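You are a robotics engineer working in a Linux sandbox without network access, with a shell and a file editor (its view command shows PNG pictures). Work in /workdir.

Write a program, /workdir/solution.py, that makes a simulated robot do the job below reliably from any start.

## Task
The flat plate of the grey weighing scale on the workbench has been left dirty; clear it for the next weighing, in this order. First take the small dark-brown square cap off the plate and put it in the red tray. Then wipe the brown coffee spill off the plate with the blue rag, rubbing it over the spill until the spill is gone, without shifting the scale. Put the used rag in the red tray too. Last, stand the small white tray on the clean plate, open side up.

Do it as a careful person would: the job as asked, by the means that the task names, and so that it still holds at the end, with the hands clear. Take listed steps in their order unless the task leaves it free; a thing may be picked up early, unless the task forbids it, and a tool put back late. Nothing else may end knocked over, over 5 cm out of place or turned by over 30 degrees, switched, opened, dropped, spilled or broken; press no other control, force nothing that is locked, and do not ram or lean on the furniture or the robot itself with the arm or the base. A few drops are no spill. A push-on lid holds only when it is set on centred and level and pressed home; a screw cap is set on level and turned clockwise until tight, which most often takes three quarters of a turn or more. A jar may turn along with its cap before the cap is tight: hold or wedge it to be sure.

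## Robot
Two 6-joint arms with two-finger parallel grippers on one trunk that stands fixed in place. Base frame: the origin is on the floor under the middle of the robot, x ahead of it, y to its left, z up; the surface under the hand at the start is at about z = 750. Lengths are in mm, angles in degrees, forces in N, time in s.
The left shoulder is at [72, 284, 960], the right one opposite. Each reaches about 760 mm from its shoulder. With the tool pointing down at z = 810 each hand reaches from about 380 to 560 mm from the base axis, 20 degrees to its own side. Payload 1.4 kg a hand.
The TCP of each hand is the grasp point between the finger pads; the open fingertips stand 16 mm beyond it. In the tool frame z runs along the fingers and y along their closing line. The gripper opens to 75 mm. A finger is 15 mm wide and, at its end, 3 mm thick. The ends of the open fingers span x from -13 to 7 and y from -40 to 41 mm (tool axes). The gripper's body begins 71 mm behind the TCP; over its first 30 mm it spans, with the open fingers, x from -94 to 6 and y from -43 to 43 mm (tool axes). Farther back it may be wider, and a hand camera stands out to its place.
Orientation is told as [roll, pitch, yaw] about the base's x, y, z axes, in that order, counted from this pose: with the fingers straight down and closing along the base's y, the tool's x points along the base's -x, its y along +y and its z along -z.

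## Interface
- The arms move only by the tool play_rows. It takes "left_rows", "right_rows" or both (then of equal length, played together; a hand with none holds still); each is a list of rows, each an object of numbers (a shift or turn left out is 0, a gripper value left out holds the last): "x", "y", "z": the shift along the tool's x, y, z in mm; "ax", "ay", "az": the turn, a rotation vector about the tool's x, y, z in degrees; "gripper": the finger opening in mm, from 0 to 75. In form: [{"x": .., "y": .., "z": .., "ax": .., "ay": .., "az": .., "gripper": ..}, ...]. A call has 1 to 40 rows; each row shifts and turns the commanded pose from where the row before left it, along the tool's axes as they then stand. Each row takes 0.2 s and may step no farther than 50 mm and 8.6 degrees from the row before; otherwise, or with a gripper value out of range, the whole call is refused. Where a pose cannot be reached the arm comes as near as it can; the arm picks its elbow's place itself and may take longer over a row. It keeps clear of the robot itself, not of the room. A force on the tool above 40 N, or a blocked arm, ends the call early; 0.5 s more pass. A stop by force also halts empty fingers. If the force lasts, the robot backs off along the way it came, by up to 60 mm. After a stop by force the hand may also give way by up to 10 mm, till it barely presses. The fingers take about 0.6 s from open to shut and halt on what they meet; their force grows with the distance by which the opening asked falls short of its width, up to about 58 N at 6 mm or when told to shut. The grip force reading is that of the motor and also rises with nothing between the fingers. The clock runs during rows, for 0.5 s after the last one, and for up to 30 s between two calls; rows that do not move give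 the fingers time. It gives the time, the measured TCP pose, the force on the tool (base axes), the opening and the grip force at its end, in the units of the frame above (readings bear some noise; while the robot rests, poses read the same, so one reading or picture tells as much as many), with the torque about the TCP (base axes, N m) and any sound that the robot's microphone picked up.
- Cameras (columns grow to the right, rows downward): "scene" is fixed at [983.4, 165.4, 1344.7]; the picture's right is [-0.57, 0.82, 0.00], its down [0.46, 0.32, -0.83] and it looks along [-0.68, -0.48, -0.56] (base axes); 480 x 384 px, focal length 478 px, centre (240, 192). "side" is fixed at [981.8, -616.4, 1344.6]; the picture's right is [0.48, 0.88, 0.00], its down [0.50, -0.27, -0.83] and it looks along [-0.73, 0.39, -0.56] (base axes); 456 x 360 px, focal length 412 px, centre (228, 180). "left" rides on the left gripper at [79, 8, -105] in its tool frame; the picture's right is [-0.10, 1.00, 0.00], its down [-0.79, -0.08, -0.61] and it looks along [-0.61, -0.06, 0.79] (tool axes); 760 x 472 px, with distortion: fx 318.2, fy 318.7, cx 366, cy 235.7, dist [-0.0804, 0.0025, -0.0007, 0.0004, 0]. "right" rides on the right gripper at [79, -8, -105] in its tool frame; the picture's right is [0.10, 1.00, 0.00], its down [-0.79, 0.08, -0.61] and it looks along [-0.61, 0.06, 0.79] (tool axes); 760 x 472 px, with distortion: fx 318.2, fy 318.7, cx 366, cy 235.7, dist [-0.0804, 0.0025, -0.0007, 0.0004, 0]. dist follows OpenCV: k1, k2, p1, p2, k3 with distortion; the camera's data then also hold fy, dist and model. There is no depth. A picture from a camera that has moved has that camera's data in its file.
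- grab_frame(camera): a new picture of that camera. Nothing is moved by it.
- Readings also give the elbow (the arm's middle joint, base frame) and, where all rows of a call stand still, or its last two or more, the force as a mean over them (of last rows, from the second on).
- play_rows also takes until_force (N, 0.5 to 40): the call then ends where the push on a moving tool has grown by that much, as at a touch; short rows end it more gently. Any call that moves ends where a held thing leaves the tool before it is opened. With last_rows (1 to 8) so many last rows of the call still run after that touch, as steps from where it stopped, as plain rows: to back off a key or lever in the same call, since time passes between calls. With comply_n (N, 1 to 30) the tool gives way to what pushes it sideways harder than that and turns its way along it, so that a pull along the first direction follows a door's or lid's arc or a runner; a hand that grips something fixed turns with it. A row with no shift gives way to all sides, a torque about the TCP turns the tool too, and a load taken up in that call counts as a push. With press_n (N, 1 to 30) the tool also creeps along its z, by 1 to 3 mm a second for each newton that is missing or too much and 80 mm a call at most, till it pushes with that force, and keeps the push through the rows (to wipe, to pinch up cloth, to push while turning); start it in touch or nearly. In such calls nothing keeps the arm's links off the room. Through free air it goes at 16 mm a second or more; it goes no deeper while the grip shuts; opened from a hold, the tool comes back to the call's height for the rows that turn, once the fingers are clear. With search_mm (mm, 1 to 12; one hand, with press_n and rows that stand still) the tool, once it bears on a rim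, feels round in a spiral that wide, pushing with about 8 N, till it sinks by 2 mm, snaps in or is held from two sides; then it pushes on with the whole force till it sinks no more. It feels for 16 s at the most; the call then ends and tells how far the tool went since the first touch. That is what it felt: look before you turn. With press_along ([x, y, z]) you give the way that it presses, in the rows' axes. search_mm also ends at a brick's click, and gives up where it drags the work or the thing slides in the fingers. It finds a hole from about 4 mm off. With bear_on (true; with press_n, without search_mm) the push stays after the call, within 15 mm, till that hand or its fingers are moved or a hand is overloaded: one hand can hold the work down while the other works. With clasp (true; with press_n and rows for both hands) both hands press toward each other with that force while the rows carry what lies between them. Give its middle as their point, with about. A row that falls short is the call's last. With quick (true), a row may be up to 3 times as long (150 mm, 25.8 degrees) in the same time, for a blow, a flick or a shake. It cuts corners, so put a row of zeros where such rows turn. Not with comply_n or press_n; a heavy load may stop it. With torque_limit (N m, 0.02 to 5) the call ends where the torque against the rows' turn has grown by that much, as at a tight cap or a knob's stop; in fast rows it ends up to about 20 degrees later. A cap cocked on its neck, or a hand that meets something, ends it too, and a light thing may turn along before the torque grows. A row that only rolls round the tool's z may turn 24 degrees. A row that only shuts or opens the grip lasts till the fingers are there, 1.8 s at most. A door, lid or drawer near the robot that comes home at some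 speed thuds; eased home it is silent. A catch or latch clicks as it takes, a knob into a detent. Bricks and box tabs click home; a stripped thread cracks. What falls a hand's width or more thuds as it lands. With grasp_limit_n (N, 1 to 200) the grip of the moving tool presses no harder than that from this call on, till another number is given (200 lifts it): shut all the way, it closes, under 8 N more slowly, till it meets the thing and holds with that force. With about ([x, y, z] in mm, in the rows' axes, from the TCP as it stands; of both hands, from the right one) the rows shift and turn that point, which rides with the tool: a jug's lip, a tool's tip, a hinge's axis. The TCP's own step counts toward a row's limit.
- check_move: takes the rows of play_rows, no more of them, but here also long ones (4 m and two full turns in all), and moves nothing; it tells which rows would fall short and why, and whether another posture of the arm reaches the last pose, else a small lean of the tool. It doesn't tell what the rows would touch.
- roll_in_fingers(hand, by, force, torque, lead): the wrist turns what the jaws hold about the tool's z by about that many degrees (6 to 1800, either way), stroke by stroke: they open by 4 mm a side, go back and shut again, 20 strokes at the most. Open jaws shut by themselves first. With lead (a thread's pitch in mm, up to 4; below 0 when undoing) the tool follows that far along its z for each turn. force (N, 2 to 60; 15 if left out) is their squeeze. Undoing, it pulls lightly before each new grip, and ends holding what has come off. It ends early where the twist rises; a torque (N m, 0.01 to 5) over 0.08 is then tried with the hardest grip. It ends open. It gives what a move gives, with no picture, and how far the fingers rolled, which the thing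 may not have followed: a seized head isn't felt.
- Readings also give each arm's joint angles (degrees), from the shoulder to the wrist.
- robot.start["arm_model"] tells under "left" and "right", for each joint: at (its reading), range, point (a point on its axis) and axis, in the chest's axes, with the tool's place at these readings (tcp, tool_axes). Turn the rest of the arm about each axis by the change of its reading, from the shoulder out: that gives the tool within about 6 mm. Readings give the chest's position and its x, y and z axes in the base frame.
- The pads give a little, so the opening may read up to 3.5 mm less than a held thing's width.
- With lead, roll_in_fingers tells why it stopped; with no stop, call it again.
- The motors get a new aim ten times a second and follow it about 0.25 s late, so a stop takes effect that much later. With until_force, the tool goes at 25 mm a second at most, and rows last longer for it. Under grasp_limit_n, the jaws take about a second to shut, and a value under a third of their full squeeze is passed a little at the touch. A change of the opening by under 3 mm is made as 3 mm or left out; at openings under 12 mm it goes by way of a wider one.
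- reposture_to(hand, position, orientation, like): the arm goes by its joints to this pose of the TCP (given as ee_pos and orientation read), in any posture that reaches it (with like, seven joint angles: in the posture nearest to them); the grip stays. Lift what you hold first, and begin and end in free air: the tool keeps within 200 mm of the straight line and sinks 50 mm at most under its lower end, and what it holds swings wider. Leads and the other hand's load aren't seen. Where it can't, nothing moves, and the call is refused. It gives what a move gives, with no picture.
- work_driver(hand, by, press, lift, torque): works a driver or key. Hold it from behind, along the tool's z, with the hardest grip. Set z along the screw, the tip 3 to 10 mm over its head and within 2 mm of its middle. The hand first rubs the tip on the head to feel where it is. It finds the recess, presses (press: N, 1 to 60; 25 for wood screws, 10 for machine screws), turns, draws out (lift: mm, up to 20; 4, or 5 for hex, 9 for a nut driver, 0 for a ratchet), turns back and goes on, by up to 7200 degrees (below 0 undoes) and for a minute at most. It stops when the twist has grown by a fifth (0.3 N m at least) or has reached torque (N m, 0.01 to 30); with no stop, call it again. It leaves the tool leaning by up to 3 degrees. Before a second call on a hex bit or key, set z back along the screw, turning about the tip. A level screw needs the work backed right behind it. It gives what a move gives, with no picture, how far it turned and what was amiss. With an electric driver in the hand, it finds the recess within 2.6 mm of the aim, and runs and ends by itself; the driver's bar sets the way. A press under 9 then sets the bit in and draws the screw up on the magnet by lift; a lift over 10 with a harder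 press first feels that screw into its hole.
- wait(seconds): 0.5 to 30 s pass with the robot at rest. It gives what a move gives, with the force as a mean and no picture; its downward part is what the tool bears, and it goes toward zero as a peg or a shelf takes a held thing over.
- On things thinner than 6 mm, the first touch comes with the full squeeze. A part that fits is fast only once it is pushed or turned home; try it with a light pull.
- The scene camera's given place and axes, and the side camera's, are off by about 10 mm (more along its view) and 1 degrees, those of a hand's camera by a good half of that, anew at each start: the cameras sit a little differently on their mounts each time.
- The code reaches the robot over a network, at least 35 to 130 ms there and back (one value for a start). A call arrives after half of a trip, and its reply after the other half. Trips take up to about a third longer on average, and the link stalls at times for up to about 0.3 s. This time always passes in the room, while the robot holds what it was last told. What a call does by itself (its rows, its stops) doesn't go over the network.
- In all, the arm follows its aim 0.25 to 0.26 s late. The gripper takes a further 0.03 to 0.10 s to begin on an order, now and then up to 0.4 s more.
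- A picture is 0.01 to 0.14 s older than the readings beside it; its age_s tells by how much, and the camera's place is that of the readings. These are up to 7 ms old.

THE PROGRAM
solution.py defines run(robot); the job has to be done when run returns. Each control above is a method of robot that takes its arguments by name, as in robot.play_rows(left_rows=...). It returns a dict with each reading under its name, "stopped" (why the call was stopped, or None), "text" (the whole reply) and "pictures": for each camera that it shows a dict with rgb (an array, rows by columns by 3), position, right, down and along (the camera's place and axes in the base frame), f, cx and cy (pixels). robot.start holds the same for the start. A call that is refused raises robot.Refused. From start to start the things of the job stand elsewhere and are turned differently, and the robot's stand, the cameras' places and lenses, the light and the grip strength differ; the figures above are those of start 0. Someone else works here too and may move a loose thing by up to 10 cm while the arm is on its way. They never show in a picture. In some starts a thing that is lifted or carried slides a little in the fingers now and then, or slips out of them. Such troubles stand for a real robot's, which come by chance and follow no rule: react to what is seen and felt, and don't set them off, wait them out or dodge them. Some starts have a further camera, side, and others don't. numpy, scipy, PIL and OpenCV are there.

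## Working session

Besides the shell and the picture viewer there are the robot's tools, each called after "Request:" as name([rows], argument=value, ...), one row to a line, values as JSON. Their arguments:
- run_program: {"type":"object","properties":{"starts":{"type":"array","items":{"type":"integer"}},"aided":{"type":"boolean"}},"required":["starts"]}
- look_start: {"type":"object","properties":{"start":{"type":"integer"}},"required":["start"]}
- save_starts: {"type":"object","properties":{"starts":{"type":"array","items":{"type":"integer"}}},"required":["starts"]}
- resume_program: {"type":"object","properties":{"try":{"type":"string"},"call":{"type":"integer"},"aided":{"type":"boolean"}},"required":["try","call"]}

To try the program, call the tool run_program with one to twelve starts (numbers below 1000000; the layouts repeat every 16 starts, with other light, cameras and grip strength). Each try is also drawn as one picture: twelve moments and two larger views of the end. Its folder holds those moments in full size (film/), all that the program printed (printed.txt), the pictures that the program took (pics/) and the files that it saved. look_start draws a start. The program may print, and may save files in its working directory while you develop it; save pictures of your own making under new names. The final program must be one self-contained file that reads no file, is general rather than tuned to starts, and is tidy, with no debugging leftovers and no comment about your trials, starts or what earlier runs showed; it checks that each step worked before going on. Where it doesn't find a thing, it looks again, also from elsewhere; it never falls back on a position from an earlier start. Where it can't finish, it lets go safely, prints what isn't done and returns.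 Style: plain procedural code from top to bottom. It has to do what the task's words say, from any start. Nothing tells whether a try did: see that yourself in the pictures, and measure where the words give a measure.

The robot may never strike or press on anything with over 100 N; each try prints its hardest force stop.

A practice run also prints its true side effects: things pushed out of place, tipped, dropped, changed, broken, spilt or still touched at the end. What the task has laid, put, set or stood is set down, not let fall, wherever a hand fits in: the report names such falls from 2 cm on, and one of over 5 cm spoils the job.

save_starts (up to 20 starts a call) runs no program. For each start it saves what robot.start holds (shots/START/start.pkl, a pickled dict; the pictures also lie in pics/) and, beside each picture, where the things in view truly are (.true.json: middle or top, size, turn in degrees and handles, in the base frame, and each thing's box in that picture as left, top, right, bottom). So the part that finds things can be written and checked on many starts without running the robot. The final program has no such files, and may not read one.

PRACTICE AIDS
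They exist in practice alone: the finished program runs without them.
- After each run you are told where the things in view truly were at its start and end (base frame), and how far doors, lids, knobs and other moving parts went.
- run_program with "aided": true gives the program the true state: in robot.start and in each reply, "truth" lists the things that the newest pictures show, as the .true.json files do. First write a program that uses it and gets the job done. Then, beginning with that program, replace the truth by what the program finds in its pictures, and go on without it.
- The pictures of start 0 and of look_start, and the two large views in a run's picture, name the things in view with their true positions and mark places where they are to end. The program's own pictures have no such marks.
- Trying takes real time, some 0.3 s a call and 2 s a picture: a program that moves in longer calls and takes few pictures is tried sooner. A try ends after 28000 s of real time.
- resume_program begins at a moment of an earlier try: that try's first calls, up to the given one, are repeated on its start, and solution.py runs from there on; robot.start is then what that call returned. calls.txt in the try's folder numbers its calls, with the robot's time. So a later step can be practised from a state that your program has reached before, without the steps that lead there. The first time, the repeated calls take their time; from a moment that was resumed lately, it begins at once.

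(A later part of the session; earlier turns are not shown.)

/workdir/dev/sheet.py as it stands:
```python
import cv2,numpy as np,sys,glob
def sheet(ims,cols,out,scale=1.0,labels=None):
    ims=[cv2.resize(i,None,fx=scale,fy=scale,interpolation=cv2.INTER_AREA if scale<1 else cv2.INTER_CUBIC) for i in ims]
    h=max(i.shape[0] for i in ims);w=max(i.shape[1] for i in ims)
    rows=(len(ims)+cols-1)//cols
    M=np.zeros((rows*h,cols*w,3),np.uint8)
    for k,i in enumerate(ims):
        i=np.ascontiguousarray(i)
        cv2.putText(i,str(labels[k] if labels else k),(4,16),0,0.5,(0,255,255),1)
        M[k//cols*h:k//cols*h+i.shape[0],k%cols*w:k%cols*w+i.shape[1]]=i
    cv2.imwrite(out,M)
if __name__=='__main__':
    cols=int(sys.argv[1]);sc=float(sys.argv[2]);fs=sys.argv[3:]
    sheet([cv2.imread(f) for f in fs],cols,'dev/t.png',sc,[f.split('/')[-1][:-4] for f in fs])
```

```bash
cd /workdir && cat src/z_dev.py dev/build.py
```

```text
# DEV helpers
import time as _time
np.set_printoptions(precision=1, suppress=True, linewidth=220)
_LOG = open("log.txt", "w")
_N = {'scale': 'kitchen scale', 'red tray': 'reject tray', 'white tray': 'weighing tray', 'cap': 'square bottle cap', 'rag': 'cleaning rag'}
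_D = SimpleNamespace(truth={}, calls=0, pics=0)
TRIES = 3


def note(*a):
    print(*a, file=_LOG, flush=True)


def dev_start(s):
    real = s.robot

    def wrapped(name):
        def call(**kw):
            _D.calls += 1
            r = getattr(real, name)(**kw)
            if name == "grab_frame":
                _D.truth.update({t['name']: t for t in r.get('truth', [])})
            return r
        return call
    _D.truth.update({t['name']: t for t in real.start.get('truth', [])})
    s.robot = SimpleNamespace(start=real.start, **{n: wrapped(n) for n in ("play_rows", "grab_frame", "check_move", "wait")})


def dev_move(s, poses, options):
    r, h = s.reading, s.hand
    p, R = hand_pose(s)
    note(f"  [{_D.calls}] {r['time_s']:.1f} move", p, polar(s, (p, R))[3:], 'lag', (poses[-1][0] if poses else s.command[0]) - read_pose(s)[0], 'F', r[h + '_contact_force'], 'gap', r[h + '_finger_gap'], r[h + '_grip_force'],
         'press' if 'press_n' in options else '', r['stopped'] or '', [l for l in r['text'].split('\n') if not l.startswith(('left', 'right_', 'right j', 'chest', 'time_s', 'stopped'))] or '')


def dev_thing(s, name, pose):
    t = _D.truth.get(_N[name])
    o = ''
    if t and pose is not None:
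        sc = _D.truth[_N['scale']]
        true = np.r_[t['centre'][:2], t.get('foot_top_z', [750])[0]]
        rel = to_thing(s.places['scale'], pose[:3]) - to_thing(np.r_[sc['centre'][:2], 750, 0, 0, sc['yaw']], true)
        o = f"err {pose[:3] - true} yaw {wrap(pose[5] - t.get('yaw', 0), SYMMETRY[name]):.1f} rel {rel} tilt {t.get('tilt')} {t.get('corners', '')}"
    note("      ", name, pose, o)


def dev_look(s, found):
    note(f"  [{_D.calls}] look", list(found), 'dq', s.state[:7], 'tcp err', hand_pose(s)[0] - read_pose(s)[0], 'mount', s.state[7:13])
    for name in found:
        dev_thing(s, name, s.places[name])
    im = s.view.picture['rgb'][..., ::-1].copy()
    for name, pose in s.places.items():
        pts = marks_of(name, pose)
        for u in project(s.view, pts[np.isfinite(sample(s.view, pts[None])[0, :, 0])]):
            cv2.circle(im, tuple(np.rint(u).astype(int).tolist()), 1, (0, 255, 0) if name in found else (0, 255, 255), -1)
    cv2.imwrite(f"v{_D.calls:03d}.jpg", im)


def dev_spill(s, brown, seen):
    im = np.dstack([np.clip(128 + brown / .05 * 127, 0, 255)] * 3).astype(np.uint8)
    im[~seen] = (120, 0, 0)
    note("   brown max %.3f" % brown.max())
    cv2.imwrite(f"s{_D.calls:03d}.png", im)
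import sys,re
src=''.join(open(f'/workdir/src/{n}.py').read() for n in ('a_see','b_move','c_job'))
if 'final' in sys.argv: src=''.join(l for l in src.splitlines(True) if '#DEV' not in l)
else: src+=open('/workdir/src/z_dev.py').read()
compile(src,'solution.py','exec');open('/workdir/solution.py','w').write(src);print(len(src.splitlines()),'lines')
```

```bash
cd /workdir && cat runs/009_start22/log.txt | cut -c1-200 | sed -n '150,400p' | grep -v "search\|option\|check 0"
```

```text
  [49] 60.5 move [ 255.3 -222.1  797.1] [68.6  0.6  0.1  0. ] lag [2.5 2.1 2.5] F [-0.4, 0.6, -2.3] gap 42.8 0.1   
  [50] 61.4 move [ 258.9 -219.2  805.6] [68.4  0.1 -0.1 -0. ] lag [2.6 1.9 2.2] F [1.2, -1.0, -2.0] gap 42.8 0.1   
  [51] 62.6 move [ 260.5 -219.1  844. ] [68.5 -0.1  0.1 -0. ] lag [1.6 1.8 2.6] F [-0.3, 0.1, -2.5] gap 42.8 0.0   
  [52] 63.6 move [ 260.2 -219.2  844.5] [68.6  0.   0.1  0. ] lag [1.9 1.9 2.1] F [-0.1, -0.6, -2.0] gap 74.7 0.1   
   fit {'scale': array([0.5, 0.5]), 'red tray': array([0.9, 0.9])}
  [53] look ['scale', 'red tray'] dq [ 0.3 -1.4 -0.   2.5 -0.2  0.3 -2. ] tcp err [-9.  -6.2 -3.1] mount [-1.4 -0.7  0.   2.7 -2.2 -7.9]
       scale [ 439.7 -321.2  750.7    0.4    0.4  180.9] err [-10.3  -1.2   0.7] yaw 0.9 rel [0. 0. 0.] tilt 0 
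       red tray [ 260.1 -239.5  749.8   -0.     0.     1.1] err [-9.9 -4.5 -0.2] yaw 1.1 rel [-1.7  0.5 -2.8] tilt 0 
   cap 0.82 [ 261.4 -213.8  768.     0.     0.    90. ]
   cap 0.83 [ 259.4 -205.8  752.     0.     0.    90. ]
       cap [ 260.9 -205.1  752.8    0.     0.    92. ] err [-9.1 -2.1 -1.2] yaw 2.0 rel [-3.  -1.9 -4. ] tilt 0 
===== wipe the plate and put the rag in the red tray
   fit {'scale': array([0.5, 0.5]), 'red tray': array([0.9, 0.9])}
  [54] look ['scale', 'red tray'] dq [ 0.3 -1.4 -0.   2.4 -0.2  0.3 -1.9] tcp err [-8.9 -6.1 -3. ] mount [-1.4 -0.7  0.   2.7 -2.2 -7.8]
       scale [ 439.8 -321.2  750.7    0.4    0.4  180.9] err [-10.2  -1.2   0.7] yaw 0.9 rel [0. 0. 0.] tilt 0 
       red tray [ 260.4 -239.5  749.8   -0.     0.     1.1] err [-9.6 -4.5 -0.2] yaw 1.1 rel [-1.9  0.5 -2.9] tilt 0 
  [56] 68.2 move [ 347.8 -249.7  877.8] [15.1 -0.1 -0.7  0. ] lag [ 0.5  0.3 -1.7] F [-4.0, -1.1, -0.5] gap 74.7 0.1   
  [57] 71.2 move [ 426.1 -321.6  901.2] [-37.3   0.2   0.1   0. ] lag [ 0.1 -0.7 -2. ] F [-6.0, 1.3, -1.6] gap 74.7 0.1   
  [58] 72.0 move [ 426.3 -326.6  900.5] [-37.3   0.2   0.1   0. ] lag [-0.3 -0.6 -2.5] F [-3.8, 1.1, -0.7] gap 74.7 0.1   
   fit {'scale': array([0.6, 0.8]), 'white tray': array([0.6, 0.6])}
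  [59] look ['scale', 'white tray'] dq [-0.3 -0.8 -0.   1.8  0.2 -0.1 -1.9] tcp err [-9.7 -1.1 -1.2] mount [-1.2 -0.5  0.   2.7 -2.  -8.1]
       scale [ 440.2 -321.5  750.7    0.4    0.5  180.7] err [-9.8 -1.5  0.7] yaw 0.7 rel [0. 0. 0.] tilt 0 
       white tray [ 612.9 -372.6  749.9   -0.1    0.1  170.8] err [-8.1 -2.6 -0.1] yaw -0.2 rel [-1.   3.3  1. ] tilt 0 
   brown max 0.100
  plate: stain 2518 unseen 68 of 5041
   fit {'scale': array([0.6, 0.8]), 'white tray': array([0.5, 0.5])}
  [60] look ['scale', 'white tray'] dq [-0.4 -0.8 -0.   1.7  0.2 -0.2 -2. ] tcp err [-9.7 -1.9 -1.1] mount [-1.2 -0.5  0.   2.7 -2.  -8.1]
       scale [ 440.4 -321.7  750.7    0.4    0.5  180.7] err [-9.6 -1.7  0.7] yaw 0.7 rel [0. 0. 0.] tilt 0 
       white tray [ 612.8 -373.2  749.9   -0.1    0.1  170.7] err [-8.2 -3.2 -0.1] yaw -0.3 rel [-0.8  3.6  1. ] tilt 0 
   rag 2156 0.4 [ 249.7 -392.   750.     0.     0.     0. ]
       rag [ 249.7 -392.   750.     0.     0.     0. ] err [-8.3 -4.   0. ] yaw 0.0 rel [-0.5 -0.1 -1.8] tilt None [[181.0, -466.0, 753.0], [338.0, -463.0, 751.0], [337.0, -306.0, 751.0], [180.0, -309
  [62] 75.7 move [ 324.1 -378.9  862.9] [-1.6  0.2  1.7  0. ] lag [-0.4 -0.7  1.1] F [4.8, -0.2, -0.1] gap 74.7 0.0   
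  [63] 77.5 move [ 246.6 -390.1  842. ] [25.8 -0.1 -0.5  0. ] lag [-0.2 -1.1  0.2] F [5.7, -0.7, -0.5] gap 74.7 0.1   
   fit {'scale': array([0.2, 0.2]), 'red tray': array([0.6, 0.8])}
  [64] look ['scale', 'red tray'] dq [ 0.6 -1.  -0.   0.4 -0.1 -0.2 -2.7] tcp err [1.  0.5 2.3] mount [-1.2 -0.5  0.1  2.5 -2.  -7.7]
       scale [ 440.5 -321.7  750.7    0.4    0.5  180.7] err [-9.5 -1.7  0.7] yaw 0.7 rel [0. 0. 0.] tilt 0 
       red tray [ 270.2 -236.7  749.9   -0.    -0.1    3. ] err [ 0.2 -1.7 -0.1] yaw 3.0 rel [-10.7  -2.2  -2.8] tilt 0 
   rag 5570 0.6 [ 262.3 -393.9  750.     0.     0.     3. ]
       rag [ 262.3 -393.9  750.     0.     0.     3. ] err [ 4.3 -5.9  0. ] yaw 3.0 rel [-12.9   1.9  -1.7] tilt None [[181.0, -466.0, 753.0], [338.0, -463.0, 751.0], [337.0, -306.0, 751.0], [180.0, -
  approach rag 16.86398726355786
  [65] 79.2 move [ 257.2 -392.4  846.6] [26.5 -0.8 -2.2  0. ] lag [0.6 0.1 0.2] F [2.0, 0.2, -0.5] gap 59.7 0.1   
  [66] 80.0 move [ 258.2 -393.5  842.3] [27.9 -0.2 -0.7  0. ] lag [ 1.8 -0.5  0. ] F [-1.6, 1.2, -0.6] gap 59.7 0.1   
  close in rag 0.0
  [67] 81.2 move [ 263.2 -395.5  813. ] [28.5 -0.  -0.2  0. ] lag [-1.8  0.9 -3.8] F [-0.9, -0.4, 1.6] gap 59.7 0.1   
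  [68] 82.0 move [ 259.4 -394.4  808.2] [28.7 -0.   0.1 -0. ] lag [-1.9  1.1 -3. ] F [0.1, -0.2, 2.0] gap 59.7 0.1   
   fit {'scale': array([0.1, 0.1]), 'red tray': array([0.8, 0.8])}
   fit {'red tray': array([0.8, 0.8])}
  [69] look ['red tray'] dq [ 0.7 -0.1 -0.   0.2  0.3 -0.1 -2.6] tcp err [-1.3  1.5  0.1] mount [-1.2 -0.4  0.1  2.4 -2.1 -7.6]
       red tray [ 262.1 -236.3  749.9   -0.1   -0.2    1.6] err [-7.9 -1.3 -0.1] yaw 1.6 rel [-2.3 -2.7 -2.8] tilt 0 
   rag 4760 0.61 [ 256.2 -391.5  750.     0.     0.     3. ]
       rag [ 256.2 -391.5  750.     0.     0.     3. ] err [-1.8 -3.5  0. ] yaw 3.0 rel [-6.5 -0.6 -1.7] tilt None [[181.0, -466.0, 753.0], [338.0, -463.0, 751.0], [337.0, -306.0, 751.0], [180.0, -309
  close in rag 6.589909108258266
  [70] 83.8 move [ 253.7 -392.   782.1] [28.5  0.2  0.3  0. ] lag [-2.4  1.4 -3.1] F [1.7, -1.2, -0.4] gap 59.7 0.2   
   fit {'red tray': array([0.6, 0.6])}
  [71] look ['red tray'] dq [ 0.7 -0.1 -0.   0.3  0.5 -0.1 -2.6] tcp err [-2.4  1.9  0.1] mount [-1.2 -0.4  0.1  2.4 -2.1 -7.6]
       red tray [ 260.9 -235.7  749.9   -0.1   -0.2    1.3] err [-9.1 -0.7 -0.1] yaw 1.3 rel [-1.2 -3.3 -2.8] tilt 0 
   rag 4416 0.57 [ 253.8 -393.6  750.     0.     0.     0. ]
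       rag [ 253.8 -393.6  750.     0.     0.     0. ] err [-4.2 -5.6  0. ] yaw 0.0 rel [-4.2  1.4 -1.7] tilt None [[181.0, -466.0, 753.0], [338.0, -463.0, 751.0], [337.0, -306.0, 751.0], [180.0, -309
  close in rag 7.239313496090737
  [72] 85.2 move [ 250.  -393.5  780.6] [26.6  0.1  0.4  0. ] lag [-1.6  1.4 -1.7] F [2.0, -0.2, 0.4] gap 59.7 0.1   
  [73] 87.0 move [ 250.6 -393.9  767.7] [26.4 -0.1 -0.2  0. ] lag [-2.2  1.9 11.3] F [-0.4, 0.0, 1.2] gap 59.7 0.0 press  
  [74] 88.8 move [ 250.8 -394.1  766.8] [26.3 -0.2 -0.2  0. ] lag [-2.4  2.1 -4.1] F [-1.0, 1.4, 8.7] gap 59.7 0.0 press  
  [75] 95.4 move [ 249.6 -395.5  766.2] [26.6 -0.6  0.3 -0. ] lag [-1.2  3.5 -4.4] F [-0.6, 1.0, 9.2] gap 3.0 9.2 press  
  [76] 97.8 move [ 247.5 -391.2  884.6] [26.   0.1  0.7  0. ] lag [2.3 0.9 5. ] F [-0.3, -0.4, -3.4] gap 3.0 9.3   
  [77] 98.6 move [ 251.  -393.1  894.2] [25.8 -0.  -0.2  0. ] lag [2.2 0.5 5.8] F [1.5, 0.0, -2.7] gap 3.0 9.8   
   fit {'scale': array([0.5, 0.6]), 'red tray': array([1., 1.])}
  [78] look ['scale', 'red tray'] dq [ 0.5  0.6 -0.   0.   0.5  0.  -2.1] tcp err [-2.   0.9 -1.7] mount [-1.2 -0.4  0.1  2.4 -2.1 -7.7]
       scale [ 440.9 -321.4  750.7    0.5    0.5  180.7] err [-9.1 -1.4  0.7] yaw 0.7 rel [0. 0. 0.] tilt 0 
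       red tray [ 262.  -237.6  749.9   -0.1   -0.1    0.5] err [-8.  -2.6 -0.1] yaw 0.5 rel [-2.3 -1.1 -2.9] tilt 0 
  [80] 101.7 move [ 377.2 -378.8  897.3] [ 8.6  0.  -0.7 -0. ] lag [1.1 0.3 1.5] F [-7.4, 0.7, -2.3] gap 3.0 9.5   
  [81] 103.2 move [ 439.2 -354.3  894.8] [ 0.2  0.1 -0.3 -0. ] lag [0.5 1.3 1.1] F [-8.6, 0.5, -2.0] gap 3.0 9.0   
   fit {'scale': array([0.7, 0.7])}
  [82] look ['scale'] dq [ 0.1 -0.  -0.   0.3  1.   0.1 -2.4] tcp err [-5.6 -0.9 -0.1] mount [-1.2 -0.4  0.1  2.3 -2.1 -7.5]
       scale [ 440.6 -321.1  750.6    0.4    0.5  180.8] err [-9.4 -1.1  0.6] yaw 0.8 rel [0. 0. 0.] tilt 0 
  approach scale 0.5123283475382474
  [83] 105.9 move [ 441.9 -354.3  800.8] [ 0.1 -0.  -0.3  0. ] lag [-2.9  2.3 -3.3] F [-0.1, -1.0, 2.3] gap 3.0 9.3   
  [84] 106.7 move [ 438.7 -353.1  795. ] [-0.3  0.   0.1  0. ] lag [-2.8  2.1 -1.8] F [-0.8, -0.6, 1.3] gap 3.0 8.6   
  [85] 108.5 move [ 438.3 -352.6  788.1] [-0.3  0.   0.2  0. ] lag [-2.5  1.5  5.1] F [0.3, 1.2, 4.8] gap 3.0 9.3 press  
  [86] 110.4 move [ 438.5 -352.7  787.7] [-0.3  0.   0.2  0. ] lag [-2.6  1.6 -4.6] F [0.6, 0.6, 6.4] gap 3.0 9.0 press  
  [87] 114.0 move [ 432.9 -335.2  784.4] [-3.   0.8 -6.  -0. ] lag [-31.7   0.5  -2.4] F [6.1, 0.3, 7.5] gap 3.0 9.2 press  
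  [88] 117.4 move [ 400.8 -358.   784. ] [1.9 0.8 0.8 0. ] lag [-28.   -0.9  -4.2] F [7.4, 0.3, 8.2] gap 3.0 9.1 press  
  [89] 120.6 move [ 405.2 -385.1  784.1] [ 6.1 -0.8  0.2 -0. ] lag [-28.3   1.2  -5.6] F [6.5, 1.2, 7.9] gap 3.0 9.2 press  
  [90] 124.4 move [ 434.6 -376.   784. ] [3.4 0.2 5.3 0. ] lag [-2.9 -5.5 -5.5] F [-4.4, 2.7, 7.6] gap 3.0 9.0 press  
  [91] 127.4 move [ 434.9 -382.6  783.6] [ 4.5  0.1 -1.1 -0. ] lag [-5.6 -5.8 -5.8] F [-4.0, 2.9, 7.5] gap 3.0 9.1 press  
  [92] 130.6 move [ 405.7 -383.8  783.5] [5.6 0.  0.2 0. ] lag [-6.6 -5.3 -5.3] F [-3.1, 3.1, 7.2] gap 3.0 9.1 press  
  [93] 131.8 move [ 395.2 -386.5  790.8] [ 6.3 -0.3  2.7 -0. ] lag [ 3.9 -2.6 18. ] F [0.8, 0.9, -4.7] gap 3.0 9.1   
  [94] 132.9 move [ 406.8 -387.3  813.9] [ 6.1 -0.7  0.  -0. ] lag [ 2.7  0.9 17.4] F [2.5, -0.7, -1.2] gap 3.0 8.8   
  [95] 134.9 move [ 441.3 -354.5  901.1] [ 0.5 -0.4 -1.4  0. ] lag [ 0.4  1.6 11. ] F [-4.7, 0.1, -2.0] gap 3.0 9.2   
   fit {'scale': array([0.7, 0.8])}
  [96] look ['scale'] dq [ 0.  -0.1 -0.   0.5  1.   0.1 -2.4] tcp err [-6.5 -1.1 -0.2] mount [-1.2 -0.4  0.1  2.3 -2.1 -7.5]
       scale [ 440.7 -321.3  750.6    0.4    0.5  180.8] err [-9.3 -1.3  0.6] yaw 0.8 rel [0. 0. 0.] tilt 0 
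  [98] 137.1 move [ 461.4 -411.6  902.6] [ 7.2 -0.  -0.5  0. ] lag [-0.7  1.7  8.5] F [-11.7, 3.8, -2.4] gap 3.0 9.3   
   fit {'scale': array([0.6, 0.6]), 'white tray': array([0.4, 0.4])}
  [99] look ['scale', 'white tray'] dq [ 0.3 -0.1 -0.   0.4  0.9  0.1 -2.2] tcp err [-4.9  1.3 -0.2] mount [-1.2 -0.4  0.1  2.3 -2.1 -7.5]
       scale [ 440.7 -321.3  750.6    0.4    0.5  180.8] err [-9.3 -1.3  0.6] yaw 0.8 rel [0. 0. 0.] tilt 0 
       white tray [ 614.  -368.7  749.8   -0.1    0.2  172.1] err [-7.   1.3 -0.2] yaw 1.1 rel [-1.6 -0.2  1. ] tilt 0 
   brown max 0.017
  plate: stain 0 unseen 194 of 2518
   fit {'scale': array([0.6, 0.6]), 'white tray': array([0.4, 0.4])}
  [100] look ['scale', 'white tray'] dq [ 0.3 -0.1 -0.   0.4  0.9  0.  -2.2] tcp err [-4.9  1.4 -0.5] mount [-1.2 -0.4  0.1  2.3 -2.1 -7.5]
       scale [ 440.7 -321.3  750.6    0.4    0.5  180.8] err [-9.3 -1.3  0.6] yaw 0.8 rel [0. 0. 0.] tilt 0 
       white tray [ 613.8 -368.9  749.8   -0.1    0.2  171.9] err [-7.2  1.1 -0.2] yaw 0.9 rel [-1.5 -0.1  1. ] tilt 0 
  [102] 141.8 move [ 402.  -341.9  887.8] [ 61.7   0.9 -12.9  -0.1] lag [ 0.2  3.  13.8] F [7.3, -2.1, -0.1] gap 2.9 8.9   
  [103] 143.6 move [ 370.2 -313.1  890.5] [ 89.8  -1.1 -19.9   0.2] lag [-1.9  3.6 13.3] F [3.5, -1.1, -1.5] gap 2.9 8.7   
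   fit {'scale': array([0.5, 0.5]), 'red tray': array([0.6, 0.7]), 'white tray': array([0.3, 0.3])}
  [104] look ['scale', 'red tray', 'white tray'] dq [ 0.  -0.5 -0.   1.   0.6 -0.4 -2.4] tcp err [-5.9  1.8 -1.8] mount [-1.2 -0.4  0.1  2.3 -2.  -7.7]
       scale [ 440.6 -320.9  750.7    0.5    0.5  180.8] err [-9.4 -0.9  0.7] yaw 0.8 rel [0. 0. 0.] tilt 0 
       red tray [ 261.2 -237.3  749.9   -0.2   -0.1    2.1] err [-8.8 -2.3 -0.1] yaw 2.1 rel [-1.8 -1.  -2.9] tilt 0 
       white tray [ 613.4 -366.2  749.8   -0.     0.2  172.1] err [-7.6  3.8 -0.2] yaw 1.1 rel [-1.1 -2.5  0.9] tilt 0 
  [106] 146.6 move [ 313.1 -267.2  893. ] [38.3  0.  -9.7 -0. ] lag [-1.3  1.8 12.4] F [4.4, 0.1, 0.1] gap 2.9 8.9   
  [107] 148.8 move [ 256.2 -238.6  896.9] [-15.2   0.   -0.2  -0. ] lag [-3.5  1.6 11.3] F [3.7, 0.2, 0.4] gap 2.9 8.9   
   fit {'scale': array([0.4, 0.4]), 'red tray': array([0.8, 0.8])}
  [108] look ['scale', 'red tray'] dq [-0.6 -0.2 -0.   0.7  0.8 -0.  -2.5] tcp err [-6.1 -5.7 -1. ] mount [-1.1 -0.4  0.1  2.2 -2.  -7.5]
       scale [ 440.7 -320.8  750.7    0.4    0.5  180.8] err [-9.3 -0.8  0.7] yaw 0.8 rel [0. 0. 0.] tilt 0 
       red tray [ 263.  -238.5  749.9   -0.2   -0.1    0.4] err [-7.  -3.5 -0.1] yaw 0.4 rel [-3.4  0.2 -2.8] tilt 0 
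  approach red tray 4.308363456502943
  [109] 150.1 move [ 255.4 -238.9  896. ] [-17.   -0.4   0.1  -0. ] lag [-2.   2.  10.4] F [1.6, -0.8, 0.7] gap 2.9 9.0   
  [110] 151.5 move [ 257.  -237.6  844.4] [-17.3   0.1  -0.4  -0. ] lag [-2.4  1.1  7.7] F [0.0, -0.6, 1.6] gap 2.9 9.1   
  [111] 152.3 move [ 255.2 -238.7  839.6] [-17.2  -0.2   0.4  -0. ] lag [-0.7  1.3  9.7] F [0.3, 1.9, 0.5] gap 2.9 8.9   
  [112] 153.8 move [ 258.4 -238.5  789.6] [-17.    0.2  -0.2  -0. ] lag [-2.5  1.3  8.3] F [-2.2, -0.8, 3.0] gap 3.0 9.0   
  [113] 154.8 move [ 256.3 -238.9  788.1] [-17.    0.4  -0.   -0. ] lag [-0.4  1.8  9.8] F [-0.6, 0.4, 1.1] gap 39.9 0.1   
  [114] 155.8 move [ 253.3 -239.7  808.7] [-16.9   0.2   0.6   0. ] lag [ 2.6  2.4 14.1] F [1.1, -0.5, -2.2] gap 40.1 0.0   
  [115] 157.0 move [ 257.4 -239.9  852.8] [-16.7   0.4   0.2   0. ] lag [ 1.8  3.  14.1] F [-0.2, -0.1, -1.9] gap 40.1 0.0   
  [116] 158.0 move [ 257.4 -239.4  852.8] [-16.7   0.3   0.2   0. ] lag [ 1.8  2.5 14.1] F [-0.2, 0.0, -1.6] gap 75.0 0.0   
  [118] 160.6 move [ 324.6 -330.8  895.3] [23.3  1.2 13.4  0.1] lag [ 0.9 -0.5 10.1] F [-5.3, 0.1, -0.4] gap 75.0 0.1   
  [119] 161.4 move [ 324.2 -335.5  890.2] [24.6  0.2 15.3  0. ] lag [ 0.3  0.  10.1] F [-4.5, 0.4, 0.4] gap 75.0 0.1   
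   fit {'scale': array([0.5, 0.5]), 'red tray': array([0.8, 0.8])}
  [120] look ['scale', 'red tray'] dq [ 0.4 -0.3 -0.   0.9  0.3  0.1 -1.8] tcp err [-5.2  0.6 -0.1] mount [-1.1 -0.4  0.1  2.2 -2.  -7.6]
       scale [ 441.  -320.8  750.6    0.4    0.4  180.8] err [-9.  -0.8  0.6] yaw 0.8 rel [0. 0. 0.] tilt 0 
       red tray [ 259.9 -230.7  749.9   -0.2   -0.    -0.2] err [-10.1  -1.7  -0.1] yaw 0.8 rel [-0.1 -1.6 -2.7] tilt 0 
  rag in tray 1528 0
   fit {'scale': array([0.5, 0.5]), 'red tray': array([0.8, 0.8])}
  [121] look ['scale', 'red tray'] dq [ 0.5 -0.4 -0.   1.1  0.2  0.1 -1.6] tcp err [-5.4  1.  -0.2] mount [-1.1 -0.4  0.1  2.2 -2.  -7.6]
       scale [ 441.1 -320.7  750.6    0.4    0.4  180.8] err [-8.9 -0.7  0.6] yaw 0.8 rel [0. 0. 0.] tilt 0 
       red tray [ 259.9 -230.4  749.9   -0.2   -0.    -0.2] err [-10.1  -1.4  -0.1] yaw 0.8 rel [-0.1 -1.8 -2.7] tilt 0 
  [123] 165.1 move [ 440.5 -350.8  899.2] [ 5.4 -0.7  2.9 -0. ] lag [-0.2  1.   8.3] F [-2.0, 0.6, 0.0] gap 75.0 0.1   
  [124] 166.2 move [ 466.8 -356.7  899.7] [-0.3 -0.3 -0.2  0. ] lag [1.2 0.8 8.5] F [-11.2, 2.9, -1.8] gap 75.0 0.0   
   fit {'scale': array([0.7, 0.7]), 'white tray': array([1., 1.])}
  [125] look ['scale', 'white tray'] dq [ 0.3 -0.7 -0.   1.5  0.2  0.  -2.1] tcp err [-6.3  1.5 -0.4] mount [-1.1 -0.4  0.1  2.2 -2.  -7.5]
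       scale [ 441.3 -320.7  750.6    0.4    0.4  180.8] err [-8.7 -0.7  0.6] yaw 0.8 rel [0. 0. 0.] tilt 0 
       white tray [ 614.2 -368.4  749.8   -0.     0.2  171.6] err [-6.8  1.6 -0.2] yaw 0.6 rel [-1.3  0.1  0.9] tilt 0 
   brown max 0.016
  plate: stain 0 unseen 0 of 2518
===== stand the white tray on the plate
   fit {'scale': array([0.7, 0.7]), 'white tray': array([1., 1.])}
  [126] look ['scale', 'white tray'] dq [ 0.3 -0.7 -0.   1.5  0.2 -0.  -2.2] tcp err [-6.4  1.5 -0.4] mount [-1.1 -0.4  0.1  2.2 -2.  -7.5]
       scale [ 441.3 -320.8  750.6    0.4    0.4  180.8] err [-8.7 -0.8  0.6] yaw 0.8 rel [0. 0. 0.] tilt 0 
       white tray [ 614.3 -368.4  749.9   -0.1    0.2  171.8] err [-6.7  1.6 -0.1] yaw 0.8 rel [-1.4  0.   0.9] tilt 0 
   fit {'scale': array([0.7, 0.7]), 'white tray': array([1., 1.])}
  [127] look ['scale', 'white tray'] dq [ 0.3 -0.7 -0.   1.5  0.2 -0.1 -2.2] tcp err [-6.4  1.4 -0.6] mount [-1.1 -0.4  0.1  2.2 -2.  -7.5]
       scale [ 441.3 -320.9  750.6    0.4    0.4  180.8] err [-8.7 -0.9  0.6] yaw 0.8 rel [0. 0. 0.] tilt 0 
       white tray [ 614.3 -368.4  749.9   -0.1    0.1  171.8] err [-6.7  1.6 -0.1] yaw 0.8 rel [-1.3 -0.2  0.9] tilt 0 
  [129] 170.6 move [ 570.9 -323.9  836.9] [ -6.   -0.6 -21.8   0.1] lag [-1.   1.6  4.5] F [2.8, 0.7, 0.9] gap 75.0 0.0   
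   fit {'scale': array([0.2, 0.2]), 'white tray': array([0.8, 0.8])}
  [130] look ['scale', 'white tray'] dq [ 0.  -0.6 -0.   1.4  0.6 -0.1 -1.9] tcp err [-8.5 -0.5 -2.4] mount [-1.1 -0.4  0.1  2.1 -2.  -7.2]
       scale [ 441.3 -321.1  750.6    0.4    0.4  180.8] err [-8.7 -1.1  0.6] yaw 0.8 rel [0. 0. 0.] tilt 0 
       white tray [ 614.3 -369.2  749.8   -0.1    0.1  171.4] err [-6.7  0.8 -0.2] yaw 0.4 rel [-1.3  0.4  0.9] tilt 0 
  approach white tray 1.1707907309491117
  [131] 172.2 move [ 569.4 -326.   836. ] [ -6.4  -0.5 -21.3   0.1] lag [-0.9  1.9  4.8] F [-1.7, 0.7, 1.2] gap 30.2 0.0   
  [132] 173.0 move [ 570.6 -324.3  832.5] [ -6.3  -0.4 -21.7   0.1] lag [-1.8  2.9  6.4] F [1.7, -0.8, 1.7] gap 30.2 0.0   
  close in white tray 0.0
  [133] 174.2 move [ 578.2 -325.2  799.5] [ -6.1  -0.1 -21.2   0. ] lag [2.9 2.6 8.1] F [-12.2, 0.2, 0.5] gap 30.2 0.1   
  [134] 175.0 move [ 584.8 -324.9  802.1] [ -5.8  -0.  -22.3   0. ] lag [1.  2.1 6.8] F [-5.3, 0.2, 0.7] gap 30.2 0.1   
   fit {'scale': array([0.2, 0.2]), 'white tray': array([0.9, 0.9])}
  [135] look ['scale', 'white tray'] dq [ 0.  -0.6 -0.   1.2  0.9 -0.2 -2. ] tcp err [-9.  -0.2 -2. ] mount [-1.1 -0.4  0.1  2.  -2.  -6.9]
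       scale [ 441.4 -321.1  750.6    0.4    0.5  180.8] err [-8.6 -1.1  0.6] yaw 0.8 rel [0. 0. 0.] tilt 0 
       white tray [ 614.  -369.2  749.8   -0.1    0.1  171.7] err [-7.   0.8 -0.2] yaw 0.7 rel [-0.9  0.4  0.9] tilt 0 
  close in white tray 0.6544779102576472
  [136] 176.8 move [ 592.1 -326.4  774.5] [ -5.5  -0.1 -21.9   0. ] lag [2.  1.3 6.3] F [-13.0, 0.3, 2.2] gap 30.2 0.1   
```

View /workdir/runs/009_start22/film.png

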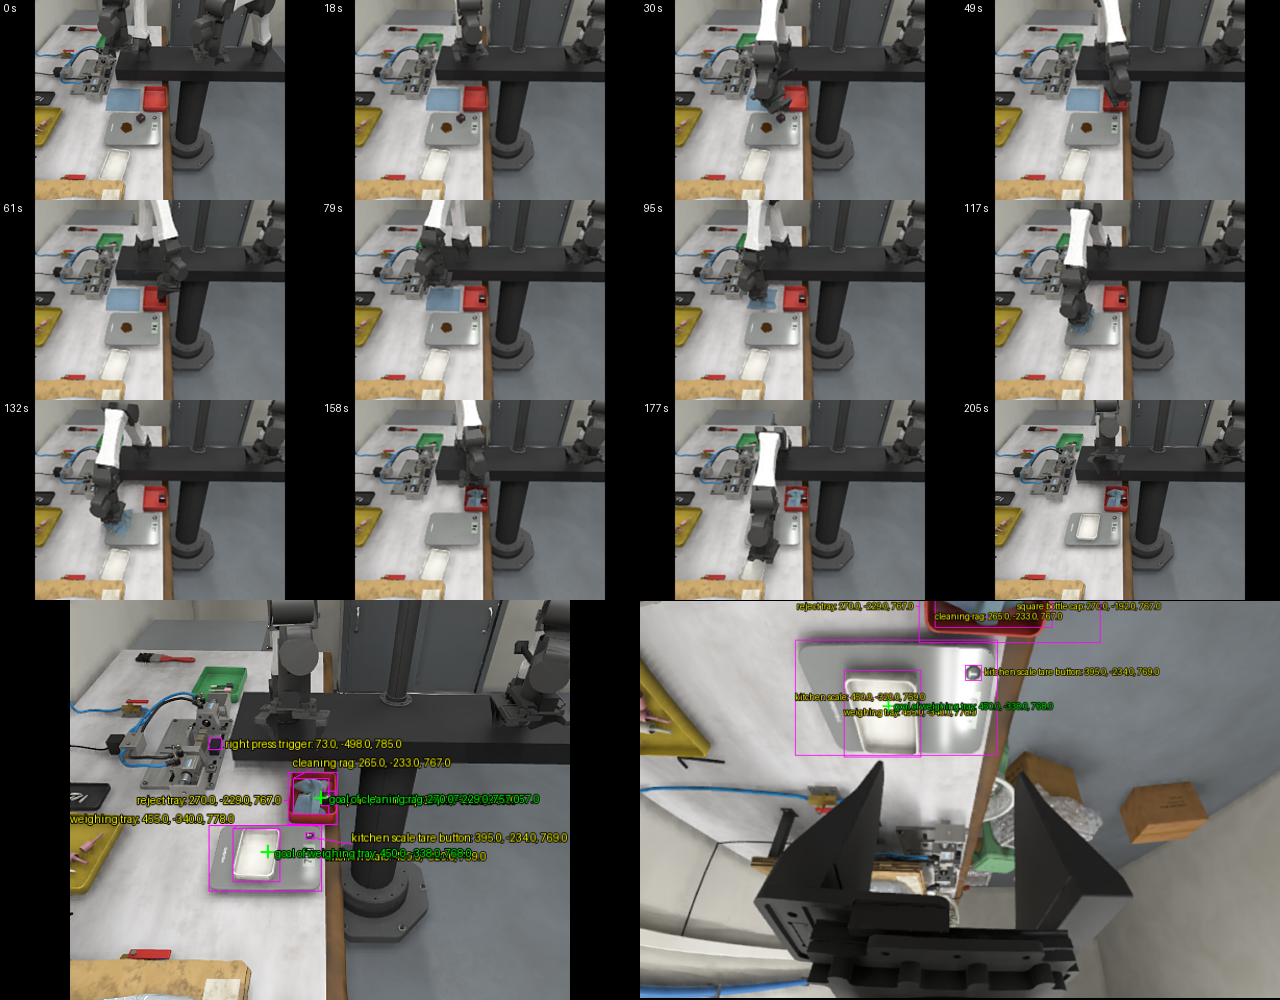

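```bash
cd /workdir && cat runs/009_start22/log.txt | cut -c1-220 | sed -n '401,600p' | grep -v "search\|check 0"; python3 dev/sheet.py 3 0.55 runs/009_start22/v0{20,25,30,32,37,53}.jpg runs/009_start22/v{082,099,108,120,145,150}.jpg
```

```text
   fit {'scale': array([0.2, 0.2]), 'white tray': array([0.8, 0.9])}
  [137] look ['scale', 'white tray'] dq [ 0.1 -0.6 -0.   1.2  1.  -0.3 -1.9] tcp err [-9.4  0.5 -1.9] mount [-1.1 -0.4  0.1  2.  -2.  -6.8]
       scale [ 441.3 -321.1  750.6    0.4    0.5  180.8] err [-8.7 -1.1  0.6] yaw 0.8 rel [0. 0. 0.] tilt 0 
       white tray [ 613.3 -369.6  749.8   -0.1    0.2  171.2] err [-7.7  0.4 -0.2] yaw 0.2 rel [-0.3  0.8  1. ] tilt 0 
  close in white tray 1.2624726699653621
  [138] 178.2 move [ 594.9 -327.   774. ] [ -5.5  -0.  -22.    0. ] lag [-0.1  0.9  6.1] F [-1.3, 1.6, 0.3] gap 30.2 0.1   
  [139] 179.0 move [ 594.8 -326.5  773.1] [ -5.6  -0.  -22.    0. ] lag [-2.2 -0.   6.8] F [4.4, -0.2, 0.5] gap 30.2 0.0   
  [140] 179.8 move [ 593.6 -327.1  771.9] [ -5.7  -0.  -21.9   0. ] lag [-3.1 -0.4  8.7] F [7.3, 0.0, 0.7] gap 30.2 0.0   
  [141] 180.7 move [ 593.4 -327.2  772. ] [ -5.7  -0.  -22.    0. ] lag [-3.7 -0.6 10.5] F [4.2, 0.2, 0.0] gap 30.2 0.1   
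  [142] 183.0 move [ 591.8 -328.   772. ] [ -5.8  -0.3 -21.7   0.1] lag [-2.2  0.2 10.6] F [-1.3, 1.3, 0.5] gap 2.5 34.5   
  [143] 184.2 move [ 584.8 -327.5  798.8] [ -5.8  -0.  -19.7   0. ] lag [ 5.9  0.3 25.9] F [4.9, 0.2, -3.7] gap 2.5 33.9   
  [144] 185.2 move [ 593.1 -325.9  815.7] [ -6.    0.1 -21.8  -0. ] lag [ 5.6 -1.3 23.9] F [1.6, -0.1, -0.8] gap 2.5 34.9   
   fit {'scale': array([0.1, 0.1])}
  [145] look [] dq [ 0.1 -0.6 -0.   1.2  1.  -0.3 -1.9] tcp err [-9.2  0.5 -2. ] mount [-1.1 -0.4  0.1  2.  -2.  -6.8]
  in hand 36 40 [ 612.8 -368.3  793.3    0.1    0.3  171.1] [ 615.2 -369.2  793.3    0.6   -0.4  172.3]
       white tray [ 615.2 -369.2  793.3    0.6   -0.4  172.3] err [-6.8 -0.2  1.3] yaw 1.3 rel [-0.9  1.1  2.4] tilt 1 
    option 0.0 0.0 [ 391.7 -298.8  853.4] [ 331.7    0.2 -106.3   -0.5   -0.6  -21.5    0.1]
  [147] 187.3 move [ 534.8 -319.2  818.3] [ -4.5  -0.4 -22.    0.1] lag [ 3.3  2.6 19.9] F [3.8, -0.1, -0.1] gap 2.5 34.4   
  [148] 188.8 move [ 473.1 -306.2  815.3] [ -2.3  -0.4 -21.2   0.1] lag [ 3.2  2.2 18.1] F [5.5, -1.0, -2.3] gap 2.5 34.7   
  [149] 190.2 move [ 413.4 -299.3  814.1] [ -0.5  -0.7 -21.9   0.1] lag [ 3.1  1.8 16.2] F [7.3, -0.2, -2.2] gap 2.5 34.7   
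   fit {'scale': array([0.8, 0.9]), 'red tray': array([0.2, 0.2])}
  [150] look ['scale', 'red tray'] dq [-0.2 -0.3 -0.   0.5  1.5 -0.2 -2.1] tcp err [-8.8 -2.5 -1.5] mount [-1.1 -0.4  0.1  2.  -2.  -6.9]
       scale [ 441.6 -321.4  750.6    0.4    0.4  180.7] err [-8.4 -1.4  0.6] yaw 0.7 rel [0. 0. 0.] tilt 0 
       red tray [ 261.  -230.   749.9   -0.2   -0.    -0.1] err [-9.  -1.  -0.1] yaw 0.9 rel [-0.5 -2.4 -2.7] tilt 0 
  in hand 27 38 [ 444.  -341.6  793.8   -0.4   -0.4 -179.4] [ 442.2 -337.6  794.8    1.8    0.8 -177.6]
       white tray [ 442.2 -337.6  794.8    1.8    0.8 -177.6] err [-6.8  1.4  6.8] yaw 3.4 rel [-1.1 -3.1  6.3] tilt 3 
    option 0.02 0.0 [ 393.4 -298.6  849.9] [ 333.4    0.2 -109.8   -2.5   -2.7  -22.7    0.5]
  [152] 191.9 move [ 418.3 -301.8  812.2] [ -1.   -2.5 -23.3   0.5] lag [ 1.3  1.4 13.5] F [2.9, -0.9, 0.2] gap 2.5 34.1   
  [153] 192.9 move [ 417.5 -301.5  799.8] [ -2.2  -2.4 -23.2   0.5] lag [0.2 0.7 8.4] F [-0.5, -1.7, 2.5] gap 2.5 34.1   
  [154] 193.7 move [ 416.7 -301.8  794.4] [ -2.1  -2.5 -23.    0.5] lag [-0.1  0.5  8.8] F [1.0, -0.7, 1.7] gap 2.5 34.3   
  [155] 195.5 move [ 423.8 -301.9  789.4] [ -2.2  -2.9 -24.6   0.6] lag [-7.1  0.5 13.6] F [-1.0, -0.3, 3.3] gap 2.5 34.7 press  
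  [156] 196.9 move [ 424.2 -301.7  789.9] [ -2.2  -2.7 -24.7   0.6] lag [-7.5  0.3 -5.5] F [-1.0, 0.3, 0.2] gap 26.4 0.0   
  [157] 198.0 move [ 409.8 -301.9  803.7] [ -2.   -3.  -23.4   0.6] lag [-3.6  2.1  3.4] F [3.3, -0.4, -1.0] gap 26.4 0.1   
  [158] 198.8 move [ 409.1 -300.5  809.9] [ -2.2  -3.  -23.6   0.6] lag [1.1 2.4 6. ] F [0.2, -1.1, -1.5] gap 26.4 0.1   
  [159] 200.0 move [ 399.1 -297.5  849.8] [ -2.9  -2.8 -25.    0.6] lag [-0.8  2.2  4.7] F [1.7, 0.7, -1.5] gap 26.4 0.1   
  [160] 201.0 move [ 397.6 -297.   850.4] [ -3.1  -2.7 -24.8   0.6] lag [0.7 1.7 4.2] F [1.5, -0.5, -2.5] gap 74.9 0.0   
    option -9.22 0.0 [ 324.9 -259.8  970. ] [267.9   8.6  10.3 -11.8   0.  -20.    0. ]
  [162] 203.6 move [ 340.5 -266.8  943.3] [ -9.4  -0.8 -21.1   0.1] lag [0.2 2.2 6.8] F [1.0, -1.0, -2.3] gap 74.9 0.1   
  [163] 204.6 move [ 325.5 -260.7  970.4] [-12.    0.1 -20.   -0. ] lag [-0.4  3.   6.4] F [0.7, -1.5, -1.6] gap 74.9 0.1   
   fit {'scale': array([0.7, 1. ]), 'red tray': array([0.3, 0.3]), 'white tray': array([0.9, 0.9])}
  [164] look ['scale', 'red tray', 'white tray'] dq [-0.3 -0.6 -0.   0.5  1.6 -0.1 -2.1] tcp err [-8.8 -4.1 -1.3] mount [-1.1 -0.4  0.1  2.  -2.  -6.8]
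       scale [ 441.6 -321.3  750.6    0.4    0.4  180.7] err [-8.4 -1.3  0.6] yaw 0.7 rel [0. 0. 0.] tilt 0 
       red tray [ 261.3 -231.3  750.    -0.2   -0.    -0.1] err [-8.7 -2.3 -0. ] yaw 0.9 rel [-0.8 -1.  -2.6] tilt 0 
       white tray [ 447.9 -341.3  768.6   -0.     0.1 -182.3] err [-7.1 -1.3  0.6] yaw -0.3 rel [-0.9 -0.1  0.1] tilt 0 
```

View /workdir/dev/t.png

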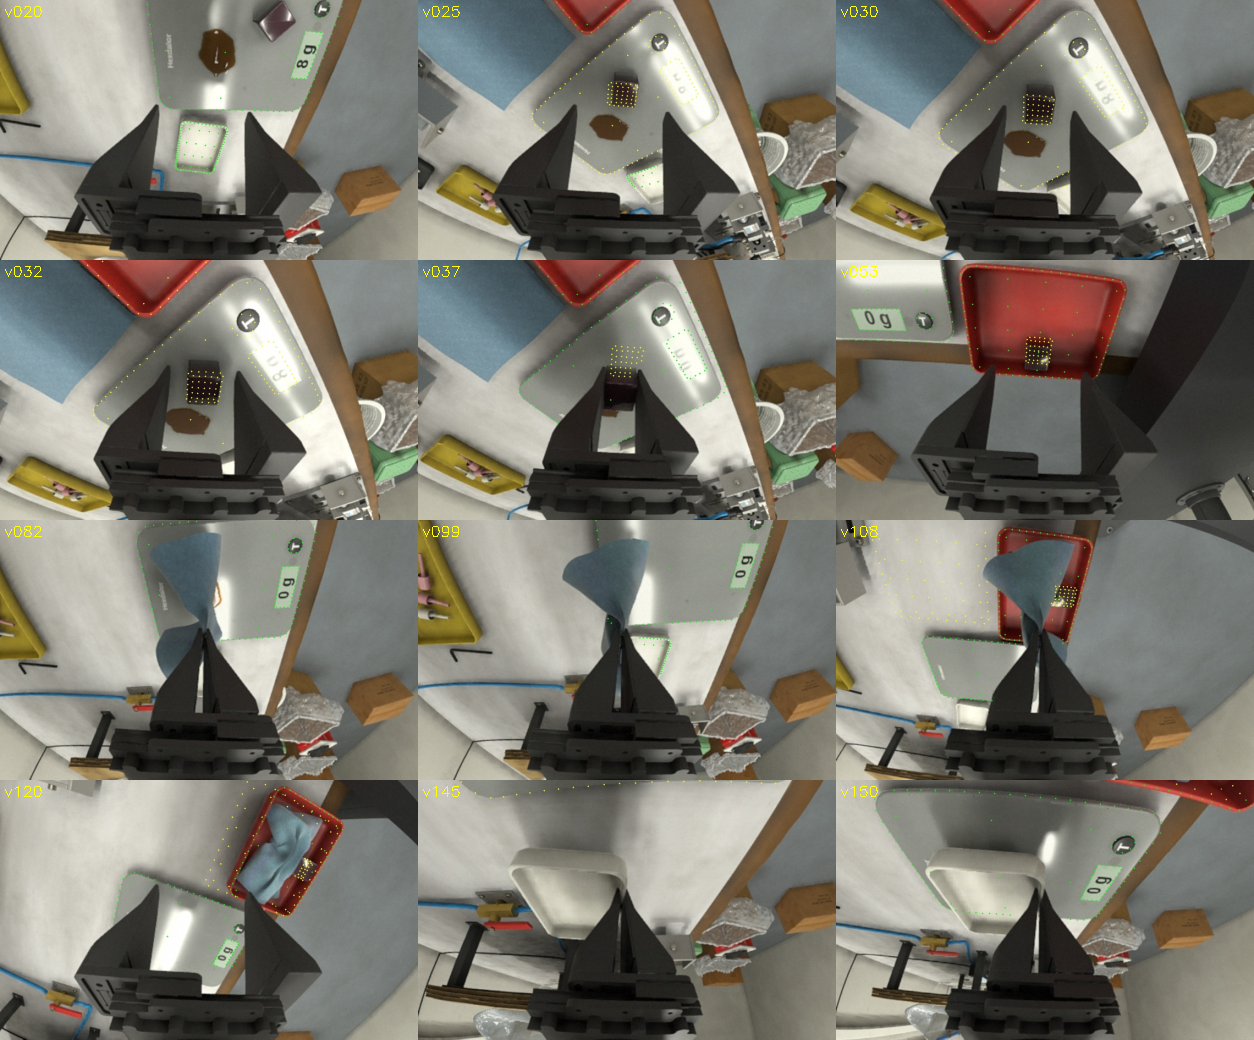

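```bash
cd /workdir && ls runs/009_start22/pics | head -12; cat runs/009_start22/pics/$(ls runs/009_start22/pics | grep json | sed -n 8p) | head -c 700; echo; head -12 runs/009_start22/calls.txt | cut -c1-150; cat dev/lay.py; python3 - <<'E'
import json,glob
t=json.load(open(glob.glob('/workdir/shots/6/pics/*scene*.true.json')[0]))
for x in (t if isinstance(t,list) else t['things']): print({k:v for k,v in x.items() if k!='box'})
E
```

```text
000_left.json
000_left.png
000_right.json
000_right.png
000_scene.json
000_scene.png
000_side.json
000_side.png
005_right.json
005_right.png
008_right.json
008_right.png
{"position": [210.0, -429.6, 1043.9], "right": [-0.0023, 0.9994, -0.0338], "down": [0.5367, 0.0297, 0.8432], "along": [0.8438, -0.0162, -0.5364], "f": 318.2, "cx": 366.0, "cy": 235.7, "fy": 318.7, "dist": [-0.0804, 0.0025, -0.0007, 0.0004, 0], "model": "radial", "age_s": 0.047}
1 2.1 s check_move
2 4.3 s play_rows
3 6.1 s play_rows
4 6.2 s grab_frame
5 6.6 s check_move
6 8.4 s play_rows
7 8.5 s grab_frame
8 8.8 s grab_frame
9 13.0 s grab_frame
10 13.7 s grab_frame
11 14.5 s check_move
12 16.7 s play_rows
import pickle,json,glob,numpy as np,cv2,sys
def truth(s):
    T={}
    for f in glob.glob(f'shots/{s}/pics/*.true.json'):
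        for t in json.load(open(f))['things']: T[t['name']]=t
    return T
if __name__=='__main__':
  for s in map(int,sys.argv[1:]):
    d=pickle.load(open(f'shots/{s}/start.pkl','rb'));T=truth(s)
    print('==',s,list(d['pictures']),'L',d['left_ee_pos'],'R',d['right_ee_pos'],d['right_orientation'],'scene',d['pictures']['scene']['position'],d['pictures']['scene']['f'],'side',d['pictures']['side']['position'] if 'side' in d['pictures'] else None)
    for n,t in T.items():
        print('    ',n,t.get('centre',t.get('top')),t.get('size',t.get('corners')),t.get('yaw'),t.get('tilt'),t.get('foot_top_z'))
{'name': 'square bottle cap', 'centre': [411.0, -293.0, 781.0], 'size': [31.0, 27.0, 26.0], 'yaw': 136.0, 'tilt': 0, 'foot_top_z': [768.0, 794.0]}
{'name': 'reject tray', 'centre': [270.0, -235.0, 767.0], 'size': [150.0, 110.0, 35.0], 'yaw': -180.0, 'tilt': 0, 'foot_top_z': [750.0, 785.0]}
{'name': 'cleaning rag', 'centre': [258.0, -388.0, 751.0], 'corners': [[181.0, -466.0, 753.0], [338.0, -463.0, 751.0], [337.0, -306.0, 751.0], [180.0, -309.0, 751.0]], 'top_z': 753.0, 'own_corners': [[337.0, -306.0, 751.0], [180.0, -309.0, 751.0], [181.0, -466.0, 753.0], [338.0, -463.0, 751.0]], 'lies_open': 1.0}
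{'name': 'weighing tray', 'centre': [621.0, -370.0, 760.0], 'size': [125.0, 80.0, 20.0], 'yaw': -9.0, 'tilt': 0, 'foot_top_z': [750.0, 770.0]}
{'name': 'kitchen scale pan', 'top': [450.0, -338.0, 768.0], 'size': [146.0, 140.0], 'yaw': -180.0}
{'name': 'kitchen scale tare button', 'centre': [395.0, -234.0, 769.0], 'handles': [[395.0, -234.0, 771.0]], 'moves': 'slides', 'axis': [0.0, 0.0, -1.0], 'now': -0.0, 'shut_open': [0.0, 2.0]}
{'name': 'kitchen scale', 'centre': [450.0, -320.0, 759.0], 'size': [170.0, 220.0, 18.0], 'yaw': -180.0, 'tilt': 0, 'foot_top_z': [750.0, 768.0]}
{'name': 'right press trigger', 'centre': [73.0, -498.0, 785.0], 'moves': 'slides', 'axis': [0.0, 0.0, -1.0], 'now': -0.0, 'shut_open': [0.0, 3.0]}
{'name': 'wand stem', 'centre': [414.0, -697.0, 763.0], 'size': [18.0, 18.0, 54.0], 'yaw': -115.0, 'tilt': 90, 'foot_top_z': [751.0, 774.0]}
{'name': 'wand stem', 'centre': [462.0, -710.0, 763.0], 'size': [18.0, 18.0, 54.0], 'yaw': 157.0, 'tilt': 90, 'foot_top_z': [751.0, 774.0]}
```

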